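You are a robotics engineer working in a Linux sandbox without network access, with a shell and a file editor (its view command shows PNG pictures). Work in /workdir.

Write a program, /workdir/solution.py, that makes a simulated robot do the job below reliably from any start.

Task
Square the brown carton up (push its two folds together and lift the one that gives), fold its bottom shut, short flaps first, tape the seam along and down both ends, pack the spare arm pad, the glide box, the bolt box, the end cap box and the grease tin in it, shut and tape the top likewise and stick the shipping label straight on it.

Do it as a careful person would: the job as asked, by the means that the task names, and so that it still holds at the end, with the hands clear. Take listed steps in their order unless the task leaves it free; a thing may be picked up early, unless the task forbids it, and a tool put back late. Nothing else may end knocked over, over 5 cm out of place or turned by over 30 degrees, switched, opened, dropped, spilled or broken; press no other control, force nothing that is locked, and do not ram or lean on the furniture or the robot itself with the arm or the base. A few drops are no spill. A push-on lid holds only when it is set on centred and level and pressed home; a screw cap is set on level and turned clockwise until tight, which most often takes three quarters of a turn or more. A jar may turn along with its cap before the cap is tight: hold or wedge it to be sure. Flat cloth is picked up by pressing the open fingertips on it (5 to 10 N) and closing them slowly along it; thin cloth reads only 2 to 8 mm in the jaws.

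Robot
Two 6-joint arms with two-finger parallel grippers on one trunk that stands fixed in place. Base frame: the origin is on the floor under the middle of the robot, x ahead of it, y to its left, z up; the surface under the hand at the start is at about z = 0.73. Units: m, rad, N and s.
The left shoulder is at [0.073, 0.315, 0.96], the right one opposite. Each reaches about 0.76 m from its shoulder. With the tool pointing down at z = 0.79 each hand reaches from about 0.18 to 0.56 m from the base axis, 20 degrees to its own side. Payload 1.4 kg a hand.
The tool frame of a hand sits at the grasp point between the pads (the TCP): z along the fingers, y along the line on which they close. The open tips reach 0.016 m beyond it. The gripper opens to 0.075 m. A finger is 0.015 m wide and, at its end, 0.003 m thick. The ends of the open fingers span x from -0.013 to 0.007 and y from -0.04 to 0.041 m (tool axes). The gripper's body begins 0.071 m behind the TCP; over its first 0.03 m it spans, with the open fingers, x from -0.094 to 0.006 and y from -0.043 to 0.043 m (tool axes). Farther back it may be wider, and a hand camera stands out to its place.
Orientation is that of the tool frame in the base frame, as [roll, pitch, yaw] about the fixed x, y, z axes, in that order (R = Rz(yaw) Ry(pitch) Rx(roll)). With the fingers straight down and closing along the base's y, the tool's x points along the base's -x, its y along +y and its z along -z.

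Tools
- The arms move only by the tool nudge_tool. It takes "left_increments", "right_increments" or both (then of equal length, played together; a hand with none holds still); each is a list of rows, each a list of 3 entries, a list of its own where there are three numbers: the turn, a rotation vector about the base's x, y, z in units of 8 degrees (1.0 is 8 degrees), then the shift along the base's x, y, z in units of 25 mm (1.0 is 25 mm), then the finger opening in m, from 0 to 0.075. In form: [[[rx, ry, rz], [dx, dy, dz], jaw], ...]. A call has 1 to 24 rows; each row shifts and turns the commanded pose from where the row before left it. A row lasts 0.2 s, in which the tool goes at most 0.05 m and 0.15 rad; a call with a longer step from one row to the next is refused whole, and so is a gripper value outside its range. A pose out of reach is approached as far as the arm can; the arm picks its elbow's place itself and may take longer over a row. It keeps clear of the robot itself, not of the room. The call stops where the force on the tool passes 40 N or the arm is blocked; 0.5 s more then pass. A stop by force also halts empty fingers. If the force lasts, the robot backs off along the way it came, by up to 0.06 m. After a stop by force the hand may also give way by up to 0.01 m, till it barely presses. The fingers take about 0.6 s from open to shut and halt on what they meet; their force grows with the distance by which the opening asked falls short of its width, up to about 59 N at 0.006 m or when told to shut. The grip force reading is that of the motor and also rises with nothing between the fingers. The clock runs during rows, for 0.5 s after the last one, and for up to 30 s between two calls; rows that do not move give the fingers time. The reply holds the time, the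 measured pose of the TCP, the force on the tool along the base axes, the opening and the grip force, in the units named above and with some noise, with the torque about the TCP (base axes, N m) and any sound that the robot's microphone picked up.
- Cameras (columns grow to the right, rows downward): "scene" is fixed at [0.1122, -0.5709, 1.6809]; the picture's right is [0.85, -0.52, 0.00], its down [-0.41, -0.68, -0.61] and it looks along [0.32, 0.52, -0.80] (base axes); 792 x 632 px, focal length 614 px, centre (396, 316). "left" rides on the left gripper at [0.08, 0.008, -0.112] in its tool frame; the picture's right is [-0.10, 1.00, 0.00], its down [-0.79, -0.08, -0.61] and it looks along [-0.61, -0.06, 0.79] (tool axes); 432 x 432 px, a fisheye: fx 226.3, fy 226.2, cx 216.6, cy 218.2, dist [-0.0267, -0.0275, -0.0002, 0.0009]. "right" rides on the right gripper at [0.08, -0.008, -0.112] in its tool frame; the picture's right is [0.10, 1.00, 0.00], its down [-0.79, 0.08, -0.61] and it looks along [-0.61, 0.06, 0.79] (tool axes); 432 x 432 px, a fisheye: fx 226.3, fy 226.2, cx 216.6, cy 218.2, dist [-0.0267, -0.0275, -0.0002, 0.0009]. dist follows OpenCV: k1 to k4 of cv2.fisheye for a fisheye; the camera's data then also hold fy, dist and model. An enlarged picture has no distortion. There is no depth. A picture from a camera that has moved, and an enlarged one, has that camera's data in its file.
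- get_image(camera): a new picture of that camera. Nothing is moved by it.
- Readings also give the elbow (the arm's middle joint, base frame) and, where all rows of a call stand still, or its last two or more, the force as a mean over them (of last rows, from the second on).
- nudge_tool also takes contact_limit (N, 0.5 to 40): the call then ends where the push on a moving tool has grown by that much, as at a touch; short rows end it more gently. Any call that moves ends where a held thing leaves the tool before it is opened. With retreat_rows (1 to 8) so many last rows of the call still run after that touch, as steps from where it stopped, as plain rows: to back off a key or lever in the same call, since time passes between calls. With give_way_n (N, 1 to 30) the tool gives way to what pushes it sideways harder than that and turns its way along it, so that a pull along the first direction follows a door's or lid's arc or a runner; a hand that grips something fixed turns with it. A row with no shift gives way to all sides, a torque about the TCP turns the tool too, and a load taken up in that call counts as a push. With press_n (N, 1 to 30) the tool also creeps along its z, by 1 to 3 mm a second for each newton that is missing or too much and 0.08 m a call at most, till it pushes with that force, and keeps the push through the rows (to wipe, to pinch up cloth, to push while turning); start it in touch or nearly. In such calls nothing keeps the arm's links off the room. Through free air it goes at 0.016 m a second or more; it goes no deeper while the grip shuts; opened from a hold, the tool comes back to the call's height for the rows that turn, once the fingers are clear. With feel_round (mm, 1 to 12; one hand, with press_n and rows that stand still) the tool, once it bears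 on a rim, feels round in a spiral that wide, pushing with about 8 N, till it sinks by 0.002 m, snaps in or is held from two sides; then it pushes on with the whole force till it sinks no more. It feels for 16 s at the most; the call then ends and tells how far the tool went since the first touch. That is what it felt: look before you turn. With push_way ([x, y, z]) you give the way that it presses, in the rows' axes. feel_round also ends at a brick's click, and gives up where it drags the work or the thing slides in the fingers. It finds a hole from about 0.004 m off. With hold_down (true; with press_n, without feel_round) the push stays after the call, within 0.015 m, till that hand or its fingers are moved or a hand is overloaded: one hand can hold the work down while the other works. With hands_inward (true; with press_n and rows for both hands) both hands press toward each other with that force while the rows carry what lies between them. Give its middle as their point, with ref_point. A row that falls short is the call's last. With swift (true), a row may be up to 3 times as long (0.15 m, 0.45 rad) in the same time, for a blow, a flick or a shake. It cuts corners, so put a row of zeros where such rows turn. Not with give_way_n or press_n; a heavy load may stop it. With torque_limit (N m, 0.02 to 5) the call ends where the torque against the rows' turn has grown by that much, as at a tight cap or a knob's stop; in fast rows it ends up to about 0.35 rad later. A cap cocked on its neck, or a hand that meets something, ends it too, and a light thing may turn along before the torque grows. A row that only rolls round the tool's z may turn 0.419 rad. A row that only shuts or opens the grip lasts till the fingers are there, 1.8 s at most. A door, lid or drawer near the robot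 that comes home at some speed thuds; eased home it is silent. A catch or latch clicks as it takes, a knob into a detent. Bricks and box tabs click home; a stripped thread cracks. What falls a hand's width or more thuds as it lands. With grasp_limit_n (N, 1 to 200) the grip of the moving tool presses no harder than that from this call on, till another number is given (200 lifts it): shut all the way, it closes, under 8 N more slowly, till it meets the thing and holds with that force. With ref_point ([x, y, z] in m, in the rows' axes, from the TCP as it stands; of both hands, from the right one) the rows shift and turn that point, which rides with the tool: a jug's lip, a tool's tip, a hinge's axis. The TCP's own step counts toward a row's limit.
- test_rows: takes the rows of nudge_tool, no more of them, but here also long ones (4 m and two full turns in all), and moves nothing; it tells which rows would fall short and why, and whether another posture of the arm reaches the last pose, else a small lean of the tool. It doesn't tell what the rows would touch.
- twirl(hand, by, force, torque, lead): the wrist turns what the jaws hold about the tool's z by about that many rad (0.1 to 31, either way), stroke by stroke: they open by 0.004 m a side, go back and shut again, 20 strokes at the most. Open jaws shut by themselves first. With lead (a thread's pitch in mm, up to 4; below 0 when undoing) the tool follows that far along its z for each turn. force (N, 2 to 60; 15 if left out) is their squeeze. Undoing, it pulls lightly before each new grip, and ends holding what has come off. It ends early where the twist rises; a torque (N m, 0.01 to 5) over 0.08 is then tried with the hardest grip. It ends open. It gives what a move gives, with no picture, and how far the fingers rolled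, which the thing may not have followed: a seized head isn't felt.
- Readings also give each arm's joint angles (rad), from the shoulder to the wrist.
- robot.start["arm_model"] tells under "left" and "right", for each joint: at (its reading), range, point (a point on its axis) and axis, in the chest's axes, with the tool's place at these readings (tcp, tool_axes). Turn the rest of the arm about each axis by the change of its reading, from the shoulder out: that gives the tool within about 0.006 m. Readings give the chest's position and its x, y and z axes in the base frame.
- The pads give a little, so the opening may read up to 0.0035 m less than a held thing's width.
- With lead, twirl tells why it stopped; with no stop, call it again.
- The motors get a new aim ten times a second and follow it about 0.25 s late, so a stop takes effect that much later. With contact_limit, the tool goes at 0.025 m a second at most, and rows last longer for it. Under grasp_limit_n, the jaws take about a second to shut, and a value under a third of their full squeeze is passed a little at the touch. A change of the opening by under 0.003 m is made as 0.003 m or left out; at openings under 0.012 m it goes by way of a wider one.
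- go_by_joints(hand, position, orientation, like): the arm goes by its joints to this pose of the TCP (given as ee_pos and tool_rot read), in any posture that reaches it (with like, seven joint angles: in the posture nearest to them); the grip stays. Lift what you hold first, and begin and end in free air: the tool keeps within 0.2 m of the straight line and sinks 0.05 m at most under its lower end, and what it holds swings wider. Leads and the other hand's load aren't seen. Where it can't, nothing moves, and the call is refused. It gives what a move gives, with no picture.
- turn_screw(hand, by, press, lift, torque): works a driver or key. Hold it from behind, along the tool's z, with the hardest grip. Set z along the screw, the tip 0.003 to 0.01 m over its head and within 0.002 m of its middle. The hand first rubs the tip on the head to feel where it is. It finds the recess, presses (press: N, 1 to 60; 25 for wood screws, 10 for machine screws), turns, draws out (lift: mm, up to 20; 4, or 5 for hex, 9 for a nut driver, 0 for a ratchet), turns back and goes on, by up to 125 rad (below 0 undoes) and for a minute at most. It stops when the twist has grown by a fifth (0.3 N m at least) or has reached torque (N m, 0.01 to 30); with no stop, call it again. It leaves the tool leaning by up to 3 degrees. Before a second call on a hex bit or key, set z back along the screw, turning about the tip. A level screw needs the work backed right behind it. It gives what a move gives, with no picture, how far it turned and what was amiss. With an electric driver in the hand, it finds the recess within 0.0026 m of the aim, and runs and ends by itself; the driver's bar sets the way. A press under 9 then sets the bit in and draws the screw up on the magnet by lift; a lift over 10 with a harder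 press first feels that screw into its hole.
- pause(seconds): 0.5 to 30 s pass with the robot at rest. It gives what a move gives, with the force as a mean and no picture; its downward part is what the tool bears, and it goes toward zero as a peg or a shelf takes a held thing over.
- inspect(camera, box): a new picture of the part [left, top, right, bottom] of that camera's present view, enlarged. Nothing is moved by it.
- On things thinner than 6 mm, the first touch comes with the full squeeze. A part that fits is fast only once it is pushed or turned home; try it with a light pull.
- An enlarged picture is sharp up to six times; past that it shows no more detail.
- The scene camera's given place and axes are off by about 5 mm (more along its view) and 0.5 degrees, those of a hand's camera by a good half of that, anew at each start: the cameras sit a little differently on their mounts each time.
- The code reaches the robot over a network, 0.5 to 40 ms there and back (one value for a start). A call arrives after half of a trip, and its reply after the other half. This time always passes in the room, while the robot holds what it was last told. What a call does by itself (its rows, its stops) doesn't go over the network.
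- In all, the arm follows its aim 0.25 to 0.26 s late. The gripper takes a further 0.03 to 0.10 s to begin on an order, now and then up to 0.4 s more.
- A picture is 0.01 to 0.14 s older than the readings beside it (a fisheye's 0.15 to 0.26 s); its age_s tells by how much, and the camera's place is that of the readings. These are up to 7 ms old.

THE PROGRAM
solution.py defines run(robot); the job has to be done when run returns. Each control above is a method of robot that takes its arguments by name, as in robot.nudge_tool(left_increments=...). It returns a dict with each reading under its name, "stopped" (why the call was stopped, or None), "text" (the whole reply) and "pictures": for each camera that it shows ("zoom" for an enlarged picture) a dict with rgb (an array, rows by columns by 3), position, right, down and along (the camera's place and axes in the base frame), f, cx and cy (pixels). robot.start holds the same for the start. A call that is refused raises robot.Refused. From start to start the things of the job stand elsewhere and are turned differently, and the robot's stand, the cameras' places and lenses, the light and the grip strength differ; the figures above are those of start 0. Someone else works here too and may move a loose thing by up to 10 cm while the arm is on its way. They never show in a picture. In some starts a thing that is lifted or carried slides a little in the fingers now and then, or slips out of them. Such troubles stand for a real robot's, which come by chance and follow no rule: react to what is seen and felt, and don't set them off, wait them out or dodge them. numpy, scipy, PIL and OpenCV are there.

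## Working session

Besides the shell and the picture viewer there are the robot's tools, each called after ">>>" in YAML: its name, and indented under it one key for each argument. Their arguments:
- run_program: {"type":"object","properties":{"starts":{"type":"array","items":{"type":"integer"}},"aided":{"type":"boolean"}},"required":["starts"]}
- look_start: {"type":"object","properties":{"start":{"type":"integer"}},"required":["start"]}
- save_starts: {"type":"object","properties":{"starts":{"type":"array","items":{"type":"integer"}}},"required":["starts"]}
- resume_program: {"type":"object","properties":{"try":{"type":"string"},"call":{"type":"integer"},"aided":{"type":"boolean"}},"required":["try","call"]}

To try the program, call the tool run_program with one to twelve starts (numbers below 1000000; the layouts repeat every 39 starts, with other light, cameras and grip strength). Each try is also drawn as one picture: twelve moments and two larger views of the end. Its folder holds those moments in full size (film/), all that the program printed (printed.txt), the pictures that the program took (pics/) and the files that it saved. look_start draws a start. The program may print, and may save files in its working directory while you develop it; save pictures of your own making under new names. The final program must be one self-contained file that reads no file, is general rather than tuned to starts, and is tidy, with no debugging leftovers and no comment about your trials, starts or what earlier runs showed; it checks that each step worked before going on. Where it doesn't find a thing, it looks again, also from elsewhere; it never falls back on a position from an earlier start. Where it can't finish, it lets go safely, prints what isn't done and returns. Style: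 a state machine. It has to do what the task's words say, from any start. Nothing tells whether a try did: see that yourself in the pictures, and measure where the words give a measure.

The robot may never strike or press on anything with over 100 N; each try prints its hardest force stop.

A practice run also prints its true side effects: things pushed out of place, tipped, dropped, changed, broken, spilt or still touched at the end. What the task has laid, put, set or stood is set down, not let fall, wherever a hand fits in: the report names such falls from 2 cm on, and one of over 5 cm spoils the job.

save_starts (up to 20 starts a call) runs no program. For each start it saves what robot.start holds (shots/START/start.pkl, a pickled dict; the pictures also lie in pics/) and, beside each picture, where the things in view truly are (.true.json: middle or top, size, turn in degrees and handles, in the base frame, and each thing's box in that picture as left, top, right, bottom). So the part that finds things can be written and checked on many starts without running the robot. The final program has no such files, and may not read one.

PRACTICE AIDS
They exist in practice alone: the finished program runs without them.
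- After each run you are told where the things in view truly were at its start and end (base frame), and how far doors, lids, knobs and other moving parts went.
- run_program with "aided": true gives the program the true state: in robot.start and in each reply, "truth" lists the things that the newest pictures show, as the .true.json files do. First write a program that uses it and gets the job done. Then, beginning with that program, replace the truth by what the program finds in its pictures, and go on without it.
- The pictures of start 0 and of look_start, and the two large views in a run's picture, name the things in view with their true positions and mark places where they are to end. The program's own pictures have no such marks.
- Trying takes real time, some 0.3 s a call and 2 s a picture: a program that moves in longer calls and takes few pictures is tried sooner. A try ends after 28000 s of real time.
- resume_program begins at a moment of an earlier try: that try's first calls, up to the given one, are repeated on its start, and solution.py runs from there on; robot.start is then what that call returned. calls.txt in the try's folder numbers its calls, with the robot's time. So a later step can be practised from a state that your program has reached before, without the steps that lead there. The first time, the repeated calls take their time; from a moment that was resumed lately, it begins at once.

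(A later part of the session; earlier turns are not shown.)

```bash
cd /workdir && ls && ls runs | tail -20 && wc src/* && cat dev/g
```

```text
dev
pics
runs
shots
solution.py
src
src_081
src_083
src_old_1914
start0
view
081_start7
082_start1
082_start13
082_start18
082_start2
083_start12
083_start15
083_start19
083_start6
083_start7
083_start9
084_start7
085_start11
085_start12
085_start14
085_start17
085_start3
085_start4
085_start5
085_start8
   323   1930  16335 src/arms.py
    57    364   2699 src/body.py
   228   1553  13832 src/eyes.py
   121    653   4254 src/geometry.py
     6     80    424 src/head.py
   925   6066  52732 src/job.py
   122   1024   6481 src/poses.py
   112    756   5367 src/shapes.py
   262   1939  14648 src/vision.py
  2156  14365 116772 total
#!/bin/bash
# g RUN [from-regex] [width]: compact log
awk "/${2:-.}/{f=1} f" /workdir/runs/$1/log.txt | grep -vE "${X:-roll |ribs|haul|down[0-9]|grip [lr]}" | sed -E 's/ tilt -?[01] open (89|90)\.[0-9] bot (9[0-9]|\?)\/(9[0-9]|\?)\/(9[0-9]|\?)\/(9[0-9]|\?)//; s/ a\[-?0.00 -?0.00 -?1.00\]//; s/ open 90 / /; s/ top -?[0-2]\/-?[0-2]\/-?[0-2]\/-?[0-2]//' | cut -c1-${3:-170}
```

```bash
cd /workdir && sed -n 1,330p src/job.py
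```

```text
# ---------------------------------------------------------------- the job

LEANS = range(4, 60, 2)
PIVOT, RETRIES = 0.036, 3
SHUT = dict(left=0, right=0)
# For each thing that is picked up: its width between the jaws, its weight and the squeeze that it bears.
HANDLING = {'gun': (0.022, 4.3, 200), 'spare arm pad': (0.05, 2.0, 20), 'glide box': (0.05, 2.4, 12),
            'bolt box': (0.04, 1.0, 12), 'end cap box': (0.04, 2.0, 12), 'grease tin': (0.052, 1.0, 12)}
# The load goes in as two stacks in the middle, out of the flaps' way. For each thing: its place in the carton, and
# the hand's lean and offset on it with which both the wrist and the camera clear the short flaps.
PACKING = {'spare arm pad': ((0.034, -0.02, 0.0), 14, 0.006), 'glide box': ((-0.034, -0.007, 0.0), 7, 0.01),
           'bolt box': ((0.034, -0.003, 0.024), 0, 0.006), 'end cap box': ((-0.034, -0.002, 0.038), 7, 0.011),
           'grease tin': ((0.034, -0.002, 0.054), 0, 0.002)}
STEPS = (('square the carton up', 'fold the bottom shut', 'tape the bottom') + tuple(f'pack the {name}' for name in ITEMS)
         + ('put the order board back', 'fold the top shut', 'tape the top', 'put the tape gun back', 'stick the label on'))
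# The strokes that fold two opposite flaps, the left hand's and the right hand's. For each: the flap's angle,
# how far from its crease it is pushed, and how hard. Each hand braces the carton against the other.
SHORT_STROKES = np.array([[key, key] for key in ((0, 0.068, 0), (18, 0.067, 3), (45, 0.064, 3.3), (75, 0.061, 3.3),
                                                 (110, 0.058, 3), (140, 0.056, 2.5))])
LONG_STROKES = np.array([[(0, 0.075, 0), (0, 0.05, 0)], [(16, 0.075, 5.2), (10, 0.05, 5)], [(34, 0.074, 5.4), (10, 0.05, 4.5)],
                         [(24, 0.074, 2), (4, 0.05, 2)], [(24, 0.05, 2), (4, 0.075, 1.5)], [(30, 0.05, 6), (16, 0.075, 5.2)],
                         [(30, 0.05, 5), (50, 0.072, 5.5)], [(20, 0.052, 1), (36, 0.072, 1.5)], [(20, 0.077, 1), (36, 0.074, 1.5)],
                         [(32, 0.075, 5.4), (48, 0.073, 5.2)], [(50, 0.072, 5.6), (52, 0.07, 5.6)],
                         [(70, 0.068, 5.8), (70, 0.067, 5.8)], [(90, 0.066, 6), (90, 0.066, 6)]])
KEPT_BEND = 0.61


def packing_grips(name):
    """The ways to hold a thing across its width."""
    (body,), (_, lean, offset) = SHAPES[name], PACKING[name]
    grip = tool((offset, 0, 2 * body.half[2] + 0.002), (np.tan(lean * DEG), 0, -1), -X)
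    return [turn(a * DEG * Z) @ grip for a in range(0, 360, 45 if body.disc else 180)]


class Job:
    """The states of the job: each does one step, checks it and names the next."""

    def __init__(self, robot):
        self.arms = Arms(robot)
        self.eyes = Eyes(robot, self.arms)
        self.home, self.done, self.tries, self.failed = {}, set(), Counter(), None
        self.bent, self.stuck = np.zeros((2, 2)), set()

    def unpacked(self):
        return [name for name in ITEMS if name not in self.eyes.load]

    def end(self):
        return 'top' if self.eyes.carton.stance == ON_BOTTOM else 'bottom'

    def travel(self, goals, jaws=None):
        """Moves through free air, keeping high beyond the order board, where other things lie."""
        held = [self.arms[hand].held.name for hand in HANDS if self.arms[hand].held]
        beyond = box(shift(0.6, self.eyes.things.get('order board', shift(Y))[1, 3] + 0.45, TABLE), (0.8, 0.4, 0.26), GREY)
        obstacles = self.eyes.parts(*held) + self.eyes.leaflet + [beyond]
        if not self.arms.travel(goals, obstacles, jaws):
            self.arms.travel({hand: park(hand) for hand in HANDS}, obstacles)
            if not self.arms.travel(goals, obstacles, jaws):
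                raise Trouble('no free way for the arms')

    def park(self, *hands):
        self.travel({hand: park(hand) for hand in hands})

    def is_tube(self):
        """Whether the carton stands with no end shut, so that it can still go out of square."""
        return self.eyes.carton.stance == ON_FLAPS and 'fold the bottom shut' not in self.done

    def carton_views(self, *hands):
        return self.eyes.overlook(self.eyes.carton.middle()[:3, 3], 0.3) + self.eyes.look(*hands)

    def look_at_carton(self, *hands, **unsure):
        return self.eyes.find_carton(self.carton_views(*hands), **{'opening': 0.1 * self.is_tube(), **unsure})

    def go_to_carton(self, goals, jaws, **unsure):
        """Takes the hands to the carton, and finds it from there, where it should still be."""
        before = self.eyes.carton.place
        self.travel(goals, jaws)
        if pieces_between(before, self.look_at_carton(*HANDS, **unsure).place, 0.025, 0.2) > 1:
            raise Trouble('the carton has been moved')
        return self.eyes.carton

    def look_at(self, name, *hands, sure=True):
        return self.eyes.find(name, self.eyes.overlook(self.eyes.things[name][:3, 3], 0.25) + self.eyes.look(*hands), sure)

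    def look_at_board(self, guess):
        """Finds the order board near a guess, and what lies on it, which should have gone along."""
        eyes, things = self.eyes, self.eyes.things
        views = eyes.overlook(guess[:3, 3], 0.25) + eyes.look('left')
        riders = {name: inv(things['order board']) @ things[name] for name in self.unpacked() if things[name][2, 3] > TABLE + BOARD / 2}
        things.update({name: guess @ pose for name, pose in riders.items()}, **{'order board': guess})
        board = eyes.find('order board', views, sure=False)
        things['order board'] = board = level(*board[:2, 3], heading(board))
        things.update({name: board @ pose for name, pose in riders.items()})
        for name in riders:
            with suppress(Trouble):
                eyes.find(name, views)
        return board

    def expect(self, **changes):
        """Notes what a move should have made of the carton, for the next look to start from."""
        self.eyes.carton = self.eyes.carton._replace(**changes)

    def corridor(self, x):
        """The place midway between the two boards at x, turned along them."""
        lines = []
        for name, side in (('order board', 1), ('packing board', -1)):
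            board = self.eyes.things[name]
            slope = np.tan(heading(board))
            across = SHAPES[name][0].half[1] * np.hypot(1, slope)
            lines.append((board[1, 3] + slope * (x - board[0, 3]) - side * across, np.arctan(slope)))
        return level(x, *np.mean(lines, 0))

    def before_leaflet(self, places, right):
        """The first of the places at which the lying carton, with its right end so far out, is clear of the leaflet."""
        edge = chain((CREASES[0] + FLAP, right, 0.005), (CREASES[0] + FLAP, LEFT_FOLD, 0.005), 0, 40)
        return max(places, key=lambda place: min(clearance(moved(place, edge), self.eyes.leaflet), 0.007))

    def flat_place(self):
        """Where the carton is opened: between the boards, and as far off as suits the arms and the leaflet allows."""
        ways = [(x, 0) for x in np.linspace(0.548, 0.504, 12)] + [(0.504 + 0.002 * a, -a) for a in range(3, 19, 3)] + [(0.495, 0)]
        return self.before_leaflet([self.corridor(x) @ turn(a * DEG * Z) @ shift(0, WIDTH / 2 - 0.004, 0) for x, a in ways], RIGHT_FOLD)

    def tube_place(self, place):
        """Where the opened carton is stood up from: before the station, and with room for the hands at its near end."""
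        place = place @ shift(0, np.clip(self.station()[1, 3] - place[1, 3], -0.16, 0), 0)
        return self.before_leaflet([shift(x * X) @ place @ turn(a * DEG * Z) for x in np.linspace(max(0.53 - place[0, 3], 0), 0, 10)
                                    for a in (0, 3, 6)], -LEFT_FOLD)

    def station(self):
        """Where the carton stands while it is shut and taped: there both hands get at its flaps and its seam."""
        x, aside = (0.42, 0) if self.unpacked() else (0.46, -0.04)
        y = np.clip(self.corridor(0.45)[1, 3] + aside, -0.05, 0.04)
        return level(x, y, (54 + 130 * y) * DEG)

    def gun_rest(self):
        """Where the gun lies between its uses: on its board and across the arm, so that it can be taken either way round."""
        things, rests = self.eyes.things, []
        for across in np.linspace(-0.005, 0.035, 9):
            x, y, z = apply(things['packing board'], (-0.115, across, BOARD + GUN_HEIGHT))
            bearing = np.arctan2(y - SHOULDER['right'][1], x - SHOULDER['right'][0])
            rests.append(level(x, y, bearing + 67 * DEG, z) @ shift(-SHAPES['gun'][0].pose[:3, 3] * [1, 1, 0]))
        return max(rests, key=lambda rest: min(clearance(moved(rest, GUN_BALLS), placed(things['feeder'], SHAPES['feeder'])), 0.01))

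    def take(self, hand, name, grips):
        """Picks a thing up from above, by that one of the grips which the arm reaches best."""
        arms, arm = self.arms, self.arms[hand]
        width, weight, squeeze = HANDLING[name]
        others = self.eyes.parts(name, 'order board', 'packing board')
        for _ in range(3):
            pose = self.eyes.things[name]
            grip = max(grips, key=lambda grip: arm.ease(pose @ grip, others))
            angles = arm.angles(pose @ grip)[0]
            jaw = max(np.linspace(0.075, min(width + 0.028, 0.075), 4), key=lambda jaw: min(clearance(arm.balls(angles, jaw), others), 0.002))
            self.travel({hand: arm.above(pose @ grip, 0.08)}, {hand: jaw})
            goal = self.look_at(name, hand) @ grip
            if pieces_between(pose @ grip, goal, 0.02, 0.25) == 1:
                break
        for height, step in ((0.04, 0.02), (0.0, 0.01)):
            arms.move({hand: raised(goal, height)}, step)
            say('down%.0f' % (jaw * 1000), hand)  # dev
            if np.linalg.norm((arms.pose(hand) - goal)[:3, 3] - height * Z) > 0.014:
                raise Trouble(f"the jaws don't get round the {name}")
            arms.settle(hand)
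        self.home.setdefault(name, self.eyes.things[name])
        arms.stay(5, jaws={hand: 0}, grasp_limit_n=squeeze)
        say('grip', hand)  # dev
        if abs(arms.opening(hand) - width) > 0.006:
            raise Trouble(f'the jaws missed the {name}')
        # The jaws have brought the thing to their middle; along and across them it has stayed where it was.
        seat = shift(apply(inv(arms.pose(hand)), goal[:3, 3]) * (1, 0, 1)) @ inv(grip)
        arm.held = Held(name, seat, GUN_BALLS if name == 'gun' else cover(SHAPES[name][0]), weight)
        arms.move({hand: arm.above(arm.goal, 0.05)})

    def put(self, hand, pose, wider):
        """Sets down what a hand holds close over its place, and opens the jaws by so much."""
        arms, arm = self.arms, self.arms[hand]
        name, goal = arm.held.name, pose @ inv(arm.held.pose)
        arms.move({hand: raised(goal, 0.012)}, 0.018)
        arms.settle(hand)
        arms.move({hand: raised(goal, -0.003)}, 0.006)
        say('set', hand)  # dev
        if (arms.pose(hand) - goal)[2, 3] > 0.016:
            raise Trouble(f'something is in the way of the {name}')
        self.eyes.things[name], arm.held, arm.point = pose, None, TIP * Z
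        arms.stay(3, jaws={hand: HANDLING[name][0] + wider})

    def move_gun(self, pose, grips=(CARRYING_GRIP, TAPING_GRIP)):
        """Lays the gun at a place, unless it lies there."""
        arm = self.arms['right']
        if not arm.held:
            if pieces_between(self.look_at('gun', 'right'), pose, 0.02, 0.2) == 1:
                return
            self.take('right', 'gun', grips)
        self.travel(dict(right=arm.above(pose @ inv(arm.held.pose), 0.05)))
        self.eyes.find_held('right', self.eyes.overlook(pose[:3, 3], 0.25) + self.eyes.look('right'))
        self.put('right', pose, 0.028)
        self.arms.move(dict(right=arm.above(arm.goal, 0.08)))
        if pieces_between(self.look_at('gun', 'right'), pose, 0.025, 0.3) > 1:
            raise Trouble("the gun doesn't lie where it was set")

    def haul(self, spots, start, goal, press):
        """Takes a thing over the table from start to goal by fingertips at spots(hand, place), which push as press() tells."""
        arms, hands = self.arms, list(press())

        def lags():
            return np.array([(arms[h].goal - arms.pose(h))[:3, 3] * [1, 1, 0] for h in hands])

        arms.play({h: [spots(h, start)] * 4 for h in hands}, pushes=press())
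        count, at_rest, pulls = pieces_between(start, goal, 0.03, 0.15), lags(), np.zeros((len(hands), 3))
        for k in range(count + 4):
            places = [blend(start, goal, min(1, (k + i / 3) / count)) for i in (1, 2, 3)]
            arms.play({h: [spots(h, place) for place in places] for h in hands}, rest=0,
                      pushes={h: press()[h] + pull for h, pull in zip(hands, pulls)})
            note('  haul', lag=((lags() - at_rest) * 1000).round()[:, :2].ravel(), pull=pulls[:, :2].ravel())  # dev
            if k >= count - 1 and np.abs(lags() - at_rest).max() < 0.006:
                break
            # The harder a hand presses, the softer its wrist is sideways.
            pulls = np.clip(pulls + 380 / np.linalg.norm(press()[hands[0]]) * (lags() - at_rest), -6, 6)
        arms.ease_off(*hands)

    def drag(self, hands, spots, start, goal, weight):
        """Drags a flat thing under fingertips that spots(hand, place, height) sets on it."""
        arms, press = self.arms, 3 + weight
        arms.move({h: [spots(h, start, 0.015), spots(h, start, -0.002)] for h in hands}, 0.012)
        if max((arms.pose(h) - arms[h].goal)[2, 3] for h in hands) > 0.014:
            raise Trouble('something lies under a fingertip')
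        ways = {h: (spots(h, goal, 0) - spots(h, start, 0))[:3, 3] * [1, 1, 0] for h in hands}
        pushes = {h: 0.28 * (press + weight) * way / max(np.linalg.norm(way), 0.02) - press * Z for h, way in ways.items()}
        self.haul(lambda h, place: spots(h, place, -0.002), start, goal, lambda: pushes)
        arms.move({h: arms[h].above(arms.pose(h), 0.06) for h in hands})

    def move_board(self, goal):
        """Drags the order board, with what lies on it, under a fingertip set where there is room; unless it is there."""
        arm, board = self.arms['left'], self.eyes.things['order board']
        spots = [np.sign(board[0, 0]) * vec(x, y, 0) for x in np.linspace(0, -0.075, 11) for y in (0, -0.012, 0.012, -0.03, 0.03)]

        def room(spot):
            return min(clearance(moved(board, np.array([[*spot[:2], 0.03, 0]])), self.eyes.parts('order board')), 0.04) - 0.2 * abs(spot[1])

        def tip(hand, place, height):
            point = apply(place, spot + (BOARD + height) * Z)
            return arm.eased(lambda lean: slanted(hand, np.eye(4), point, lean, 0, Y if goal[1, 3] < 0.33 else -Y))

        for _ in range(4):
            if pieces_between(board, goal, 0.025, 0.3) == 1:
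                return
            before, spot = board, max(spots, key=room)
            self.travel(dict(left=tip('left', board, 0.06)), dict(left=0))
            board = self.look_at_board(board)
            if pieces_between(board, before, 0.012, 0.1) == 1 and room(spot) > max(map(room, spots)) - 0.012:
                self.drag(['left'], tip, board, goal, 4.5 + sum(HANDLING[name][1] for name in self.unpacked()))
                board = self.look_at_board(blend(board, goal, 0.8))
        if pieces_between(board, goal, 0.025, 0.3) > 1:
            raise Trouble("the order board doesn't follow")

    def clasp(self, height, goal, goal_height):
        """Sets both hands' fingertips on the long walls of the standing carton. Returns their poses by place and height."""
        arms, place = self.arms, self.eyes.carton.place

        def tips(hand, place, height, out=0.0, spin=0, swing=None):
            opening = self.eyes.carton.opening if self.is_tube() else np.pi / 2
            return on_long_wall(hand, place, opening, height, (swings[hand] if swing is None else swing) - SIDE[hand] * spin, out)

        ends = ((place, height + 0.02, 0.03), (place, height), (goal, goal_height))
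        swings = {h: arms[h].easiest(lambda s: [tips(h, *end, swing=s) for end in ends], sorted(range(-40, most, 5), key=lambda s: abs(s - best)))
                  for h, best, most in (('left', 45, 95), ('right', 20, 60))}
        place = self.go_to_carton({h: tips(h, *ends[0]) for h in HANDS}, SHUT, flaps=0.05).place
        arms.move({h: tips(h, place, height, 0.015) for h in HANDS})
        arms.settle(*HANDS)
        arms.move({h: tips(h, place, height) for h in HANDS}, 0.008)
        return tips

    def inward(self, force):
        """Pushes of the two hands toward each other."""
        way = unit(self.arms.tip('right') - self.arms.tip('left'))
        return dict(left=force * way, right=-force * way)

    def unclasp(self):
        arms, out = self.arms, self.inward(-0.025)
        arms.ease_off(*HANDS)
        arms.move({h: [shift(out[h] + up * Z) @ arms[h].goal for up in (0.003, 0.03)] for h in HANDS})

    def slide(self, goal, slack=1):
        """Slides the standing carton to a place, unless it is there."""
        for _ in range(3):
            if pieces_between(self.eyes.carton.place, goal, 0.012 * slack, 0.09 * slack) == 1:
                return
            height = 0.08 if self.eyes.carton.stance == ON_BOTTOM else 0.15
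            tips = self.clasp(height, goal, height)
            self.haul(lambda h, place: tips(h, place, height), self.eyes.carton.place, goal, lambda: self.inward(8))
            self.unclasp()
            self.expect(place=goal)
            self.look_at_carton(*HANDS, flaps=0.05)
        if pieces_between(self.eyes.carton.place, goal, 0.025, 0.17) > 1:
            raise Trouble("the carton doesn't slide to its place")

    def survey(self):
        """Finds everything, and learns from the same pictures how arms and cameras stray."""
        arms, eyes = self.arms, self.eyes
        self.park(*HANDS)
        views = eyes.look(*CAMERAS)
        eyes.first_look(views)
        eyes.calibrate(views, (14, 10, 7, 5, 3))
        eyes.find_small_things(views)
        middle = eyes.carton.middle()[:3, 3]
        for view in SURVEY:
            self.travel({h: arms[h].eased(lambda more: survey_pose(h, middle, view, more), range(0, 50, 5)) for h in HANDS})
            views += eyes.look(*HANDS)
        self.travel({hand: park(hand) for hand in HANDS}, SHUT)
        for hand in HANDS:
            eyes.sight_fingertips(hand, views)
        for pose in (eyes.carton.middle(), eyes.things['order board'], eyes.things['packing board']):
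            views += eyes.overlook(pose[:3, 3], 0.25)
        eyes.calibrate(views, (10, 7, 5, 3))
        eyes.find_small_things(views[:3] + views[-5:])
        met = eyes.calibrate(views, (4, 3, 2, 1.5, 1.3))
        note('survey', met=met, views=views)  # dev
        if met < WELL_MET:
            raise Trouble("the pictures don't agree")
        eyes.find_leaflet(views[:3] + views[-5:], views)
        return 'turn_gun'

    def turn_gun(self):
        """Turns the gun on its board, out of the carton's way and to where it can be taken for taping."""
        self.move_gun(self.gun_rest())
        return 'centre'

    def centre(self):
        """Drags the flat carton to the middle between the boards, where there is room at both folds."""
```

```bash
cd /workdir && sed -n 330,640p src/job.py
```

```text
        """Drags the flat carton to the middle between the boards, where there is room at both folds."""
        arms, goal = self.arms, self.flat_place()
        spots = dict(left=(-0.02, 0.07, 0.01), right=(-0.02, -0.13, 0.014))

        def tips(hand, place, height, lean=None):
            return slanted(hand, place, spots[hand] + height * Z, lean or leans[hand], 10)

        place = self.look_at_carton(*HANDS).place
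        for _ in range(3):
            if pieces_between(place, goal, 0.015, 0.1) == 1:
                break
            leans = {h: arms[h].easiest(lambda lean: [tips(h, p, 0.04, lean) for p in (place, goal)], LEANS) for h in HANDS}
            place = self.go_to_carton({h: tips(h, place, 0.04) for h in HANDS}, SHUT).place
            self.drag(HANDS, tips, place, shift(0.005 * X) @ goal, 1)
            self.expect(place=goal)
            place = self.look_at_carton(*HANDS).place
        if pieces_between(place, goal, 0.025, 0.17) > 1:
            raise Trouble("the carton isn't between the boards")
        return 'squeeze'

    def at_fold(self, hand, place, y, z):
        """Shut fingertips beside the lying carton, toed in so that one corner of them meets its fold."""
        tilt, toe = dict(left=(24, 8), right=(16, -4))[hand]
        toed = place @ shift(-0.03, y, 0) @ turn(toe * DEG * Z)
        return self.arms[hand].eased(lambda lean: slanted(hand, toed, z * Z, lean, tilt), LEANS)

    def touch_down(self, place, spots):
        """Sets fingertips on the table beside the carton's folds, and tells where they are from its place."""
        arms = self.arms
        arms.move({h: self.at_fold(h, place, y, 0.02) for h, y in spots.items()})
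        arms.settle(*spots)
        arms.move({h: self.at_fold(h, place, y, -0.002) for h, y in spots.items()}, 0.008)
        arms.stay(2, pushes={h: -3 * Z for h in spots})
        return {h: apply(inv(place), arms.tip(h)) for h in spots}

    def squeeze(self):
        """Pushes the folds together till the carton gives, and lifts the right one."""
        arms, spots = self.arms, dict(left=LEFT_FOLD + 0.008, right=RIGHT_FOLD - 0.01)
        place = self.go_to_carton({h: self.at_fold(h, self.eyes.carton.place, spots[h], 0.035) for h in HANDS}, SHUT).place
        floor = self.touch_down(place, spots)['right'][2]

        def at(hand):
            return apply(inv(place), arms.tip(hand))

        # Only a push on the lower edge of the upper layer opens the carton: any higher or lower just tilts it.
        aim = floor + 0.015
        for _ in range(5):
            arms.move(dict(right=[self.at_fold('right', place, RIGHT_FOLD - out, aim) for out in (0.013, 0.008)]), 0.005,
                      pushes=dict(right=0 * Z))
            arms.move(dict(right=self.at_fold('right', place, RIGHT_FOLD + 0.009, aim)), 0.005)
            too_high = at('right')[2] - floor - 0.0106
            note('clamp', left=at('left') * 1000, right=at('right') * 1000, floor=floor * 1000, over=(at('right')[2] - floor) * 1000, span=(at('left') - at('right'))[1] * 1000)  # dev
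            if abs(too_high) < 0.0013:
                break
            aim -= 0.8 * too_high
        stop, grip, across = at('left'), at('right'), place[:3, 1]

        def press(force, openings, step=0.008):
            """Lifts the right fold under a push, and tells how much nearer the hands are than that push explains."""
            rights = [self.at_fold('right', place, *(grip + right_fold(a) + 0.00033 * force * Y)[1:]) for a in openings]
            arms.move(dict(left=self.at_fold('left', place, stop[1] - 0.00033 * force, stop[2] - 0.003), right=rights), step,
                      pushes=dict(left=-3 * Z - force * across, right=force * across))
            return np.linalg.norm(stop - grip) - np.linalg.norm(at('left') - at('right')) - 0.0008 * force

        most = 20 + 3 * self.tries['squeeze']
        for force, opening in [(4, 2), (7, 3), (7, 11)] + [(force, 11) for force in np.linspace(10, most, most // 3 - 2)]:
            nearer = press(force, [opening])
            peek('f%d nearer %.1f' % (force, nearer * 1000))  # dev
            if nearer > 0.012:
                raise Trouble('a fingertip slipped off its fold')
        for force, opening in ((12, 16), (10, 22), (7, 35)):
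            nearer = press(force, [opening])
        peek('gave nearer %.1f' % (nearer * 1000))  # dev
        if nearer > 0.009:
            press(4, (40, 45, 50), 0.012)
            press(2, range(55, 86, 5), 0.012)
            peek('upright')  # dev
        press(0, range(80 if nearer > 0.009 else 30, 10, -10), 0.025)
        arms.ease_off(*HANDS)
        arms.move(dict(left=raised(arms.pose('left'), 0.04), right=shift(0.04 * Z - 0.015 * across) @ arms.pose('right')))
        guesses = [self.eyes.carton._replace(opening=a * DEG) for a in (4, 20)]
        if self.look_at_carton(*HANDS, guesses=guesses, opening=0.1).opening < 10 * DEG:
            raise Trouble("the carton didn't give")
        return 'square_up'

    def square_up(self):
        """Lifts the right fold till the carton is square, and on past that, so that it stays open."""
        arms, carton = self.arms, self.eyes.carton
        right, start = arms['right'], max(carton.opening / DEG - 5, 12)

        def held(place, opening, out=0.0):
            return right.eased(lambda lean: cradle(place, opening, lean, out), range(14, 60, 2))

        goals = dict(left=self.at_fold('left', carton.place, LEFT_FOLD + 0.008, 0.035), right=raised(held(carton.place, start, 0.02), 0.02))
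        place = self.go_to_carton(goals, dict(left=0, right=CRADLE_JAW), opening=0.05).place
        stop = self.touch_down(place, dict(left=LEFT_FOLD + 0.008))['left']
        arms.move(dict(right=held(place, start, 0.02)), 0.015)
        arms.move(dict(right=held(place, start, -0.005)), 0.01)
        place, across = place @ shift(0, stop[1] - LEFT_FOLD - 0.006, 0), place[:3, 1]
        arms.play(dict(right=[held(place, a) for a in np.arange(start + 3, 62, 4)]), pushes=dict(right=3 * across))
        arms.play(dict(right=[held(place, a) for a in range(62, 91, 4)]), pushes=dict(right=1.5 * across - 2 * Z))
        peek('ninety')  # dev
        arms.move(dict(left=self.at_fold('left', place, LEFT_FOLD + 0.006, 0.018), right=held(place, 90)), 0.008,
                  pushes=dict(left=0 * Z, right=1.5 * across - Z))
        place = self.tube_place(place)
        arms.move(dict(left=self.at_fold('left', place, LEFT_FOLD + 0.004, 0.018), right=held(place, 90)), 0.012,
                  pushes=dict(left=-2.5 * across, right=2 * across - Z))
        self.expect(place=place, opening=np.pi / 2)
        carton = self.look_at_carton(*HANDS, opening=0.15)
        if carton.opening < 70 * DEG:
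            raise Trouble('the right fold slipped out of the hand')
        place = carton.place
        arms.play(dict(right=[held(place, a) for a in range(91, 96)]), pushes=dict(right=2 * across - 6 * Z))
        peek('shifted')  # dev
        arms.move(dict(left=self.at_fold('left', place, LEFT_FOLD + 0.06, 0.05)), pushes=dict(left=0 * Z))
        self.park('left')
        peek('alone')  # dev
        arms.play(dict(right=[held(place, a) for a in range(99, 115, 3)]), pushes=dict(right=across - 6 * Z))
        peek('114')  # dev
        arms.play(dict(right=[held(place, a) for a in range(116, 141, 4)]), pushes=dict(right=-2 * Z), rest=10)
        peek('over')  # dev
        arms.play(dict(right=[raised(held(place, a), 0.006) for a in range(136, 110, -4)]), pushes=dict(right=0 * Z), rest=0)
        arms.move(dict(right=right.above(held(place, 111), 0.06)), 0.015)
        guesses = [self.eyes.carton._replace(opening=a * DEG) for a in (25, 50, 75, 100)]
        if not 60 * DEG < self.look_at_carton(*HANDS, guesses=guesses, opening=0.15).opening < 115 * DEG:
            raise Trouble("the carton doesn't stay square")
        self.done.add('square the carton up')
        return 'stand_up'

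    def stand_up(self):
        """Takes the tube by its two short bottom flaps and stands it at the station, bottom up."""
        arms, carton, end = self.arms, self.eyes.carton, self.station()
        slopes = dict(left=26, right=26)

        def ready(hand, back):
            return raised(pinch(hand, carton.middle(), carton.opening, slopes[hand], -back), 0.04)

        backs = {h: arms[h].easiest(lambda back: ready(h, back), (0.018, 0.014, 0.01, 0.006), 0.07) for h in HANDS}
        carton = self.go_to_carton({h: ready(h, backs[h]) for h in HANDS}, dict(left=0.04, right=0.04), opening=0.1)
        for depth in (0.01 - min(backs.values()), PINCH_DEPTH):
            arms.move({h: pinch(h, carton.middle(), carton.opening, slopes[h], depth) for h in HANDS}, 0.012)
            arms.settle(*HANDS)
        start = level(*carton.middle()[:2, 3], heading(carton.place))

        def hold(hand, angle, lift, slope=None):
            return pinch(hand, tipped(start, end, angle, lift), np.pi / 2, slopes[hand] if slope is None else slope)

        def carry(stages):
            arms.move({h: [hold(h, *stage) for stage in stages] for h in HANDS})
            say('carried')  # dev
            peek('carried')  # dev
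            if min(map(arms.opening, HANDS)) < 0.001:
                raise Trouble('a flap slipped out of the jaws')

        arms.stay(5, jaws=SHUT, grasp_limit_n=20)
        say('pinch')  # dev
        carry([(a, 0.015) for a in range(4, 45, 4)] + [(48, 0.008), (50, 0)])
        for hand in HANDS:
            arms.stay(2, jaws={hand: 0.016})
            slopes[hand] = arms[hand].easiest(lambda s: [hold(hand, a, 0.01, s) for a in (50, 80, 90)],
                                              sorted(range(-40, 28, 4), key=lambda s: abs(s + 24)))
            arms.move({hand: hold(hand, 50, 0)})
            arms.stay(4, jaws={hand: 0})
        carry([(a, min(0.014, (a - 46) / 1000)) for a in range(54, 91, 4)] + [(90, 0.003)])
        arms.stay(2, jaws=dict(left=0.03, right=0.03))
        arms.move({h: arms[h].above(arms[h].goal, 0.04) for h in HANDS})
        self.expect(place=end, stance=ON_FLAPS, opening=np.pi / 2)
        self.look_at_carton(*HANDS)
        return 'fold_short'

    def bend(self, short, at, centre, strokes):
        """Pushes the short or the long flaps through strokes, with fingertips at(hand, angle, reach), and feels them go."""
        arms, bent = self.arms, self.bent[short].copy()
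        for a, b in zip(strokes, strokes[1:]):
            angles, reaches, forces = np.linspace(a, b, int(max(np.abs(b - a)[:, 0].max(), 12) / 4.5) + 1)[1:].T
            # A flap that was bent before pushes back only past the angle that it has kept.
            angles = np.maximum(angles, bent[:, None] * (KEPT_BEND + (1 - KEPT_BEND) * forces / strokes[..., 2].max()))
            arms.play({h: [at(h, *row) for row in zip(angles[i], reaches[i])] for i, h in enumerate(HANDS)}, rest=0,
                      pushes={h: -forces[i, :, None] * (np.outer(SIDE[h] * np.cos(angles[i] * DEG), centre[:3, short])
                                                        + np.outer(np.sin(angles[i] * DEG), Z)) for i, h in enumerate(HANDS)})
            angle, reach = np.transpose([flap_under(h, centre, short, arms.tip(h)) for h in HANDS])
            peek('stroke %d %d tips %.0f %.0f reach %.0f %.0f' % (*b[:, 0], *angle, *reach * 1000)) if b[:, 2].min() > 2 else 0  # dev
            if (reach < 0.6 * b[:, 1]).any() or (angle < b[:, 0] - 25).any():
                raise Trouble("a flap doesn't give")
            self.bent[short] = np.maximum(self.bent[short], np.minimum(angle, b[:, 0]) - 5)
        return angle

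    def expect_flaps(self):
        """Notes how far the flaps stay bent by themselves."""
        (back, front), (left, right) = np.minimum(KEPT_BEND * self.bent, 90)
        self.expect(flaps=vec(front, left, back, right) * DEG)

    def fold_short(self):
        """Folds the short flaps in, and keeps them bent well past flat till they hardly spring back."""
        self.slide(self.station(), 1.5)
        arms, centre = self.arms, self.eyes.carton.centre()

        def at(hand, angle, reach, *off):
            return arms[hand].eased(lambda lean: on_short_flap(hand, centre, angle, reach, lean, *off))

        centre = self.go_to_carton({h: at(h, 0, 0.1, 0.028) for h in HANDS}, SHUT, opening=0.05).centre()
        arms.move({h: at(h, 0, 0.068, 0.02) for h in HANDS}, 0.015)
        reached, aims = self.bend(1, at, centre, SHORT_STROKES), vec(140, 140)
        for _ in range(4):
            aims += np.clip(151 - reached, 0, 10)
            arms.play({h: [at(h, aim, 0.056)] * 3 for h, aim in zip(HANDS, aims)})
            reached = vec(*(flap_under(h, centre, 1, arms.tip(h))[0] for h in HANDS))
            peek('bend %.0f %.0f' % tuple(reached))  # dev
            if reached.min() > 147:
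                break
        if reached.min() < 140:
            raise Trouble("a short flap doesn't go far enough")
        arms.wait(30)
        peek('held')  # dev
        arms.play({h: [at(h, a, 0.058) for a in range(140, 59, -10)] for h in HANDS}, pushes={h: 0 * Z for h in HANDS})
        arms.move({h: arms[h].above(arms[h].goal, 0.06) for h in HANDS})
        self.bent[1] = reached
        self.expect_flaps()
        self.look_at_carton(*HANDS, opening=0.03, flaps=0.05)
        return 'fold_long'

    def fold_long(self):
        """Folds the long flaps by turns, and creases them."""
        self.slide(self.station(), 2.5)
        arms, centre = self.arms, self.eyes.carton.centre()

        def at(hand, angle, reach, *off):
            return arms[hand].eased(lambda lean: on_long_flap(hand, centre, angle, reach, lean, *off))

        centre = self.go_to_carton(dict(left=at('left', 0, 0.075, 0.025), right=at('right', 0, 0.052, 0.025)), SHUT, flaps=0.05).centre()
        arms.move(dict(left=at('left', 0, 0.075, 0.02), right=at('right', 0, 0.052, 0.02)))
        if self.bend(0, at, centre, LONG_STROKES).min() < 84:
            raise Trouble("a long flap doesn't go flat")
        arms.wait(15)
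        arms.move({h: [shift(SIDE[h] * out * centre[:3, 0] + up * Z) @ arms[h].goal for out, up in ((0.015, 0.04), (0.03, 0.08))]
                   for h in HANDS}, pushes={h: 0 * Z for h in HANDS})
        self.expect_flaps()
        self.look_at_carton(*HANDS, opening=0.03, flaps=0.1)
        self.done.add(f'fold the {self.end()} shut')
        return 'tape'

    def tape(self):
        """Holds the long flaps shut and runs the gun up one end, along the seam and down the other end."""
        arms, eyes, gun = self.arms, self.eyes, self.arms['right']
        self.slide(self.station(), 2.5)
        self.park('left')
        self.take('right', 'gun', [TAPING_GRIP])
        centre, steer, wall, top = eyes.carton.centre(), np.zeros(3), END + ROLLER_RADIUS, LID + ROLLER_RADIUS
        # The play of the wrist lets the roller stray sideways as the gun swings over. A further pass runs a little aside.
        aside = (-0.0035, -0.0075, 0.0005)[self.tries['tape'] % 3]

        def aim(y, z, pitch):
            return rolling(centre @ shift(steer + (aside - 0.025 * y) * X), y, z, pitch) @ inv(gun.held.pose)

        def look():
            views = eyes.overlook(centre[:3, 3], 0.35) + eyes.look(*HANDS)
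            if not eyes.find_held('right', views):
                raise Trouble("can't make out how the gun sits in the jaws")
            gun.point = apply(gun.held.pose, ROLLER)
            return eyes.find_carton(views, flaps=0.05).centre()

        def roll(stations, push=(0, 0), hold=None):
            """Steers the roller through stations (y, z, pitch) with a push (y, z), and returns what was heard at each."""
            force, extra, sounds = np.linalg.norm(push), 0.0, []
            way = vec(0, *push) / max(force, 1)
            along = np.eye(3) - np.outer(way, way)
            for y, z, pitch in stations:
                pushes = dict(right=(force + extra) * centre[:3, :3] @ way, **(dict(left=centre[:3, 1:3] @ hold) if hold else {}))
                arms.move({**{h: arms[h].goal for h in pushes}, 'right': aim(y, z, pitch)}, 0.012, pushes=pushes, rest=1)
                sounds.append(arms.heard[-1])
                off = apply(inv(centre), arms.tip('right')) - (aside - 0.025 * y, y, z)
                note('  roll', to=(round(y * 1000), round(z * 1000)), off=(off * 1000).round().astype(int), steer=(steer * 1000).round().astype(int), F=centre[:3, :3].T @ arms.force('right'), extra=float(extra), heard=arms.heard[-1])  # dev
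                true_roller(centre)  # dev
                if np.abs(along @ off).max() > 0.025:
                    raise Trouble('the roller left the seam')
                steer[:] = np.clip(along @ (steer - 0.5 * off), -0.025, 0.025)
                silent = len(sounds) >= 3 and not any('rip' in sound for sound in sounds[-3:])
                extra = np.clip(extra + 0.5 * (force - arms.force('right') @ centre[:3, :3] @ way) + 1.5 * silent, -1, 0.5 * force)
            return sounds

        self.travel(dict(left=raised(on_both_flaps(centre, 52)[0], 0.035), right=aim(-wall - 0.035, 0.02, 88)), dict(left=0.072))
        centre = look()
        arms.move(dict(left=raised(on_both_flaps(centre, 52)[0], 0.025)))
        arms.settle('left')
        angles = np.arange(48, 93, 4)
        poses, jaws = zip(*(on_both_flaps(centre, a) for a in angles))
        arms.play(dict(left=poses), dict(left=jaws), dict(left=-np.outer(np.interp(angles, (52, 90), (0, 13)), Z)))
        self.expect(flaps=np.full(4, np.pi / 2))
        centre = look()
        arms.move(dict(right=aim(-wall - 0.01, 0.003, 88)))
        arms.settle('right')
        near = roll([(-wall, 0.003, 88)], (3, 0), (-1.5, -13))
        near += roll([(-wall, z, 88) for z in (0.003, 0.012, 0.021, 0.03, 0.037, 0.042)], (6, 0), (-3, -13))
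        near += roll([(-wall - 0.002, 0.043, 88)], hold=(0, -13))
        seam = roll([(-wall - 0.002, top, 87), (-END - 0.003, top + 0.005, 85), (-0.112, top + 0.003, 83)])
        seam += roll([(-0.112, top, 82)], (0, -4))
        seam += roll([(y, top, 82) for y in np.linspace(-0.112, -0.002, 12)], (0, -8))
        arms.move(dict(left=shift(0.02 * centre[:3, 1] + 0.03 * Z) @ arms['left'].goal), pushes=dict(left=0 * Z))
        arms.move(dict(left=brace(centre, 0.03)), jaws=dict(left=0))
        centre = look()
        arms.move(dict(left=brace(centre, 0.003)), 0.01)
        arms.stay(2, pushes=dict(left=-12 * Z))
        seam += roll([(y, top, np.interp(y, (0, 0.12), (78, 44))) for y in np.linspace(0.008, 0.108, 11)], (0, -8))
        seam += roll([(0.108, top + 0.002, 46)])
        far = roll([(END + 0.006, top + 0.003, 42), (wall + 0.005, LID + 0.002, 40), (wall + 0.005, 0.041, 39), (wall + 0.003, 0.041, 38)])
        far += roll([(wall, 0.041, 38)], (-3, 0), (1.5, -15))
        far += roll(np.linspace((wall, 0.041, 38), (wall, 0.0, 41), 6), (-6, 0), (3, -17))
        for pitch in range(45, 75, 4):
            if any('snap' in sound for sound in far[-1:] + roll([(wall, 0.0, pitch)], (-5, 0))):
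                break
        note('taped', rips=[sum('rip' in sound for sound in part) for part in (near, seam, far)], snaps=[sum('snap' in sound for sound in part) for part in (near, seam, far)], cut=pitch)  # dev
```

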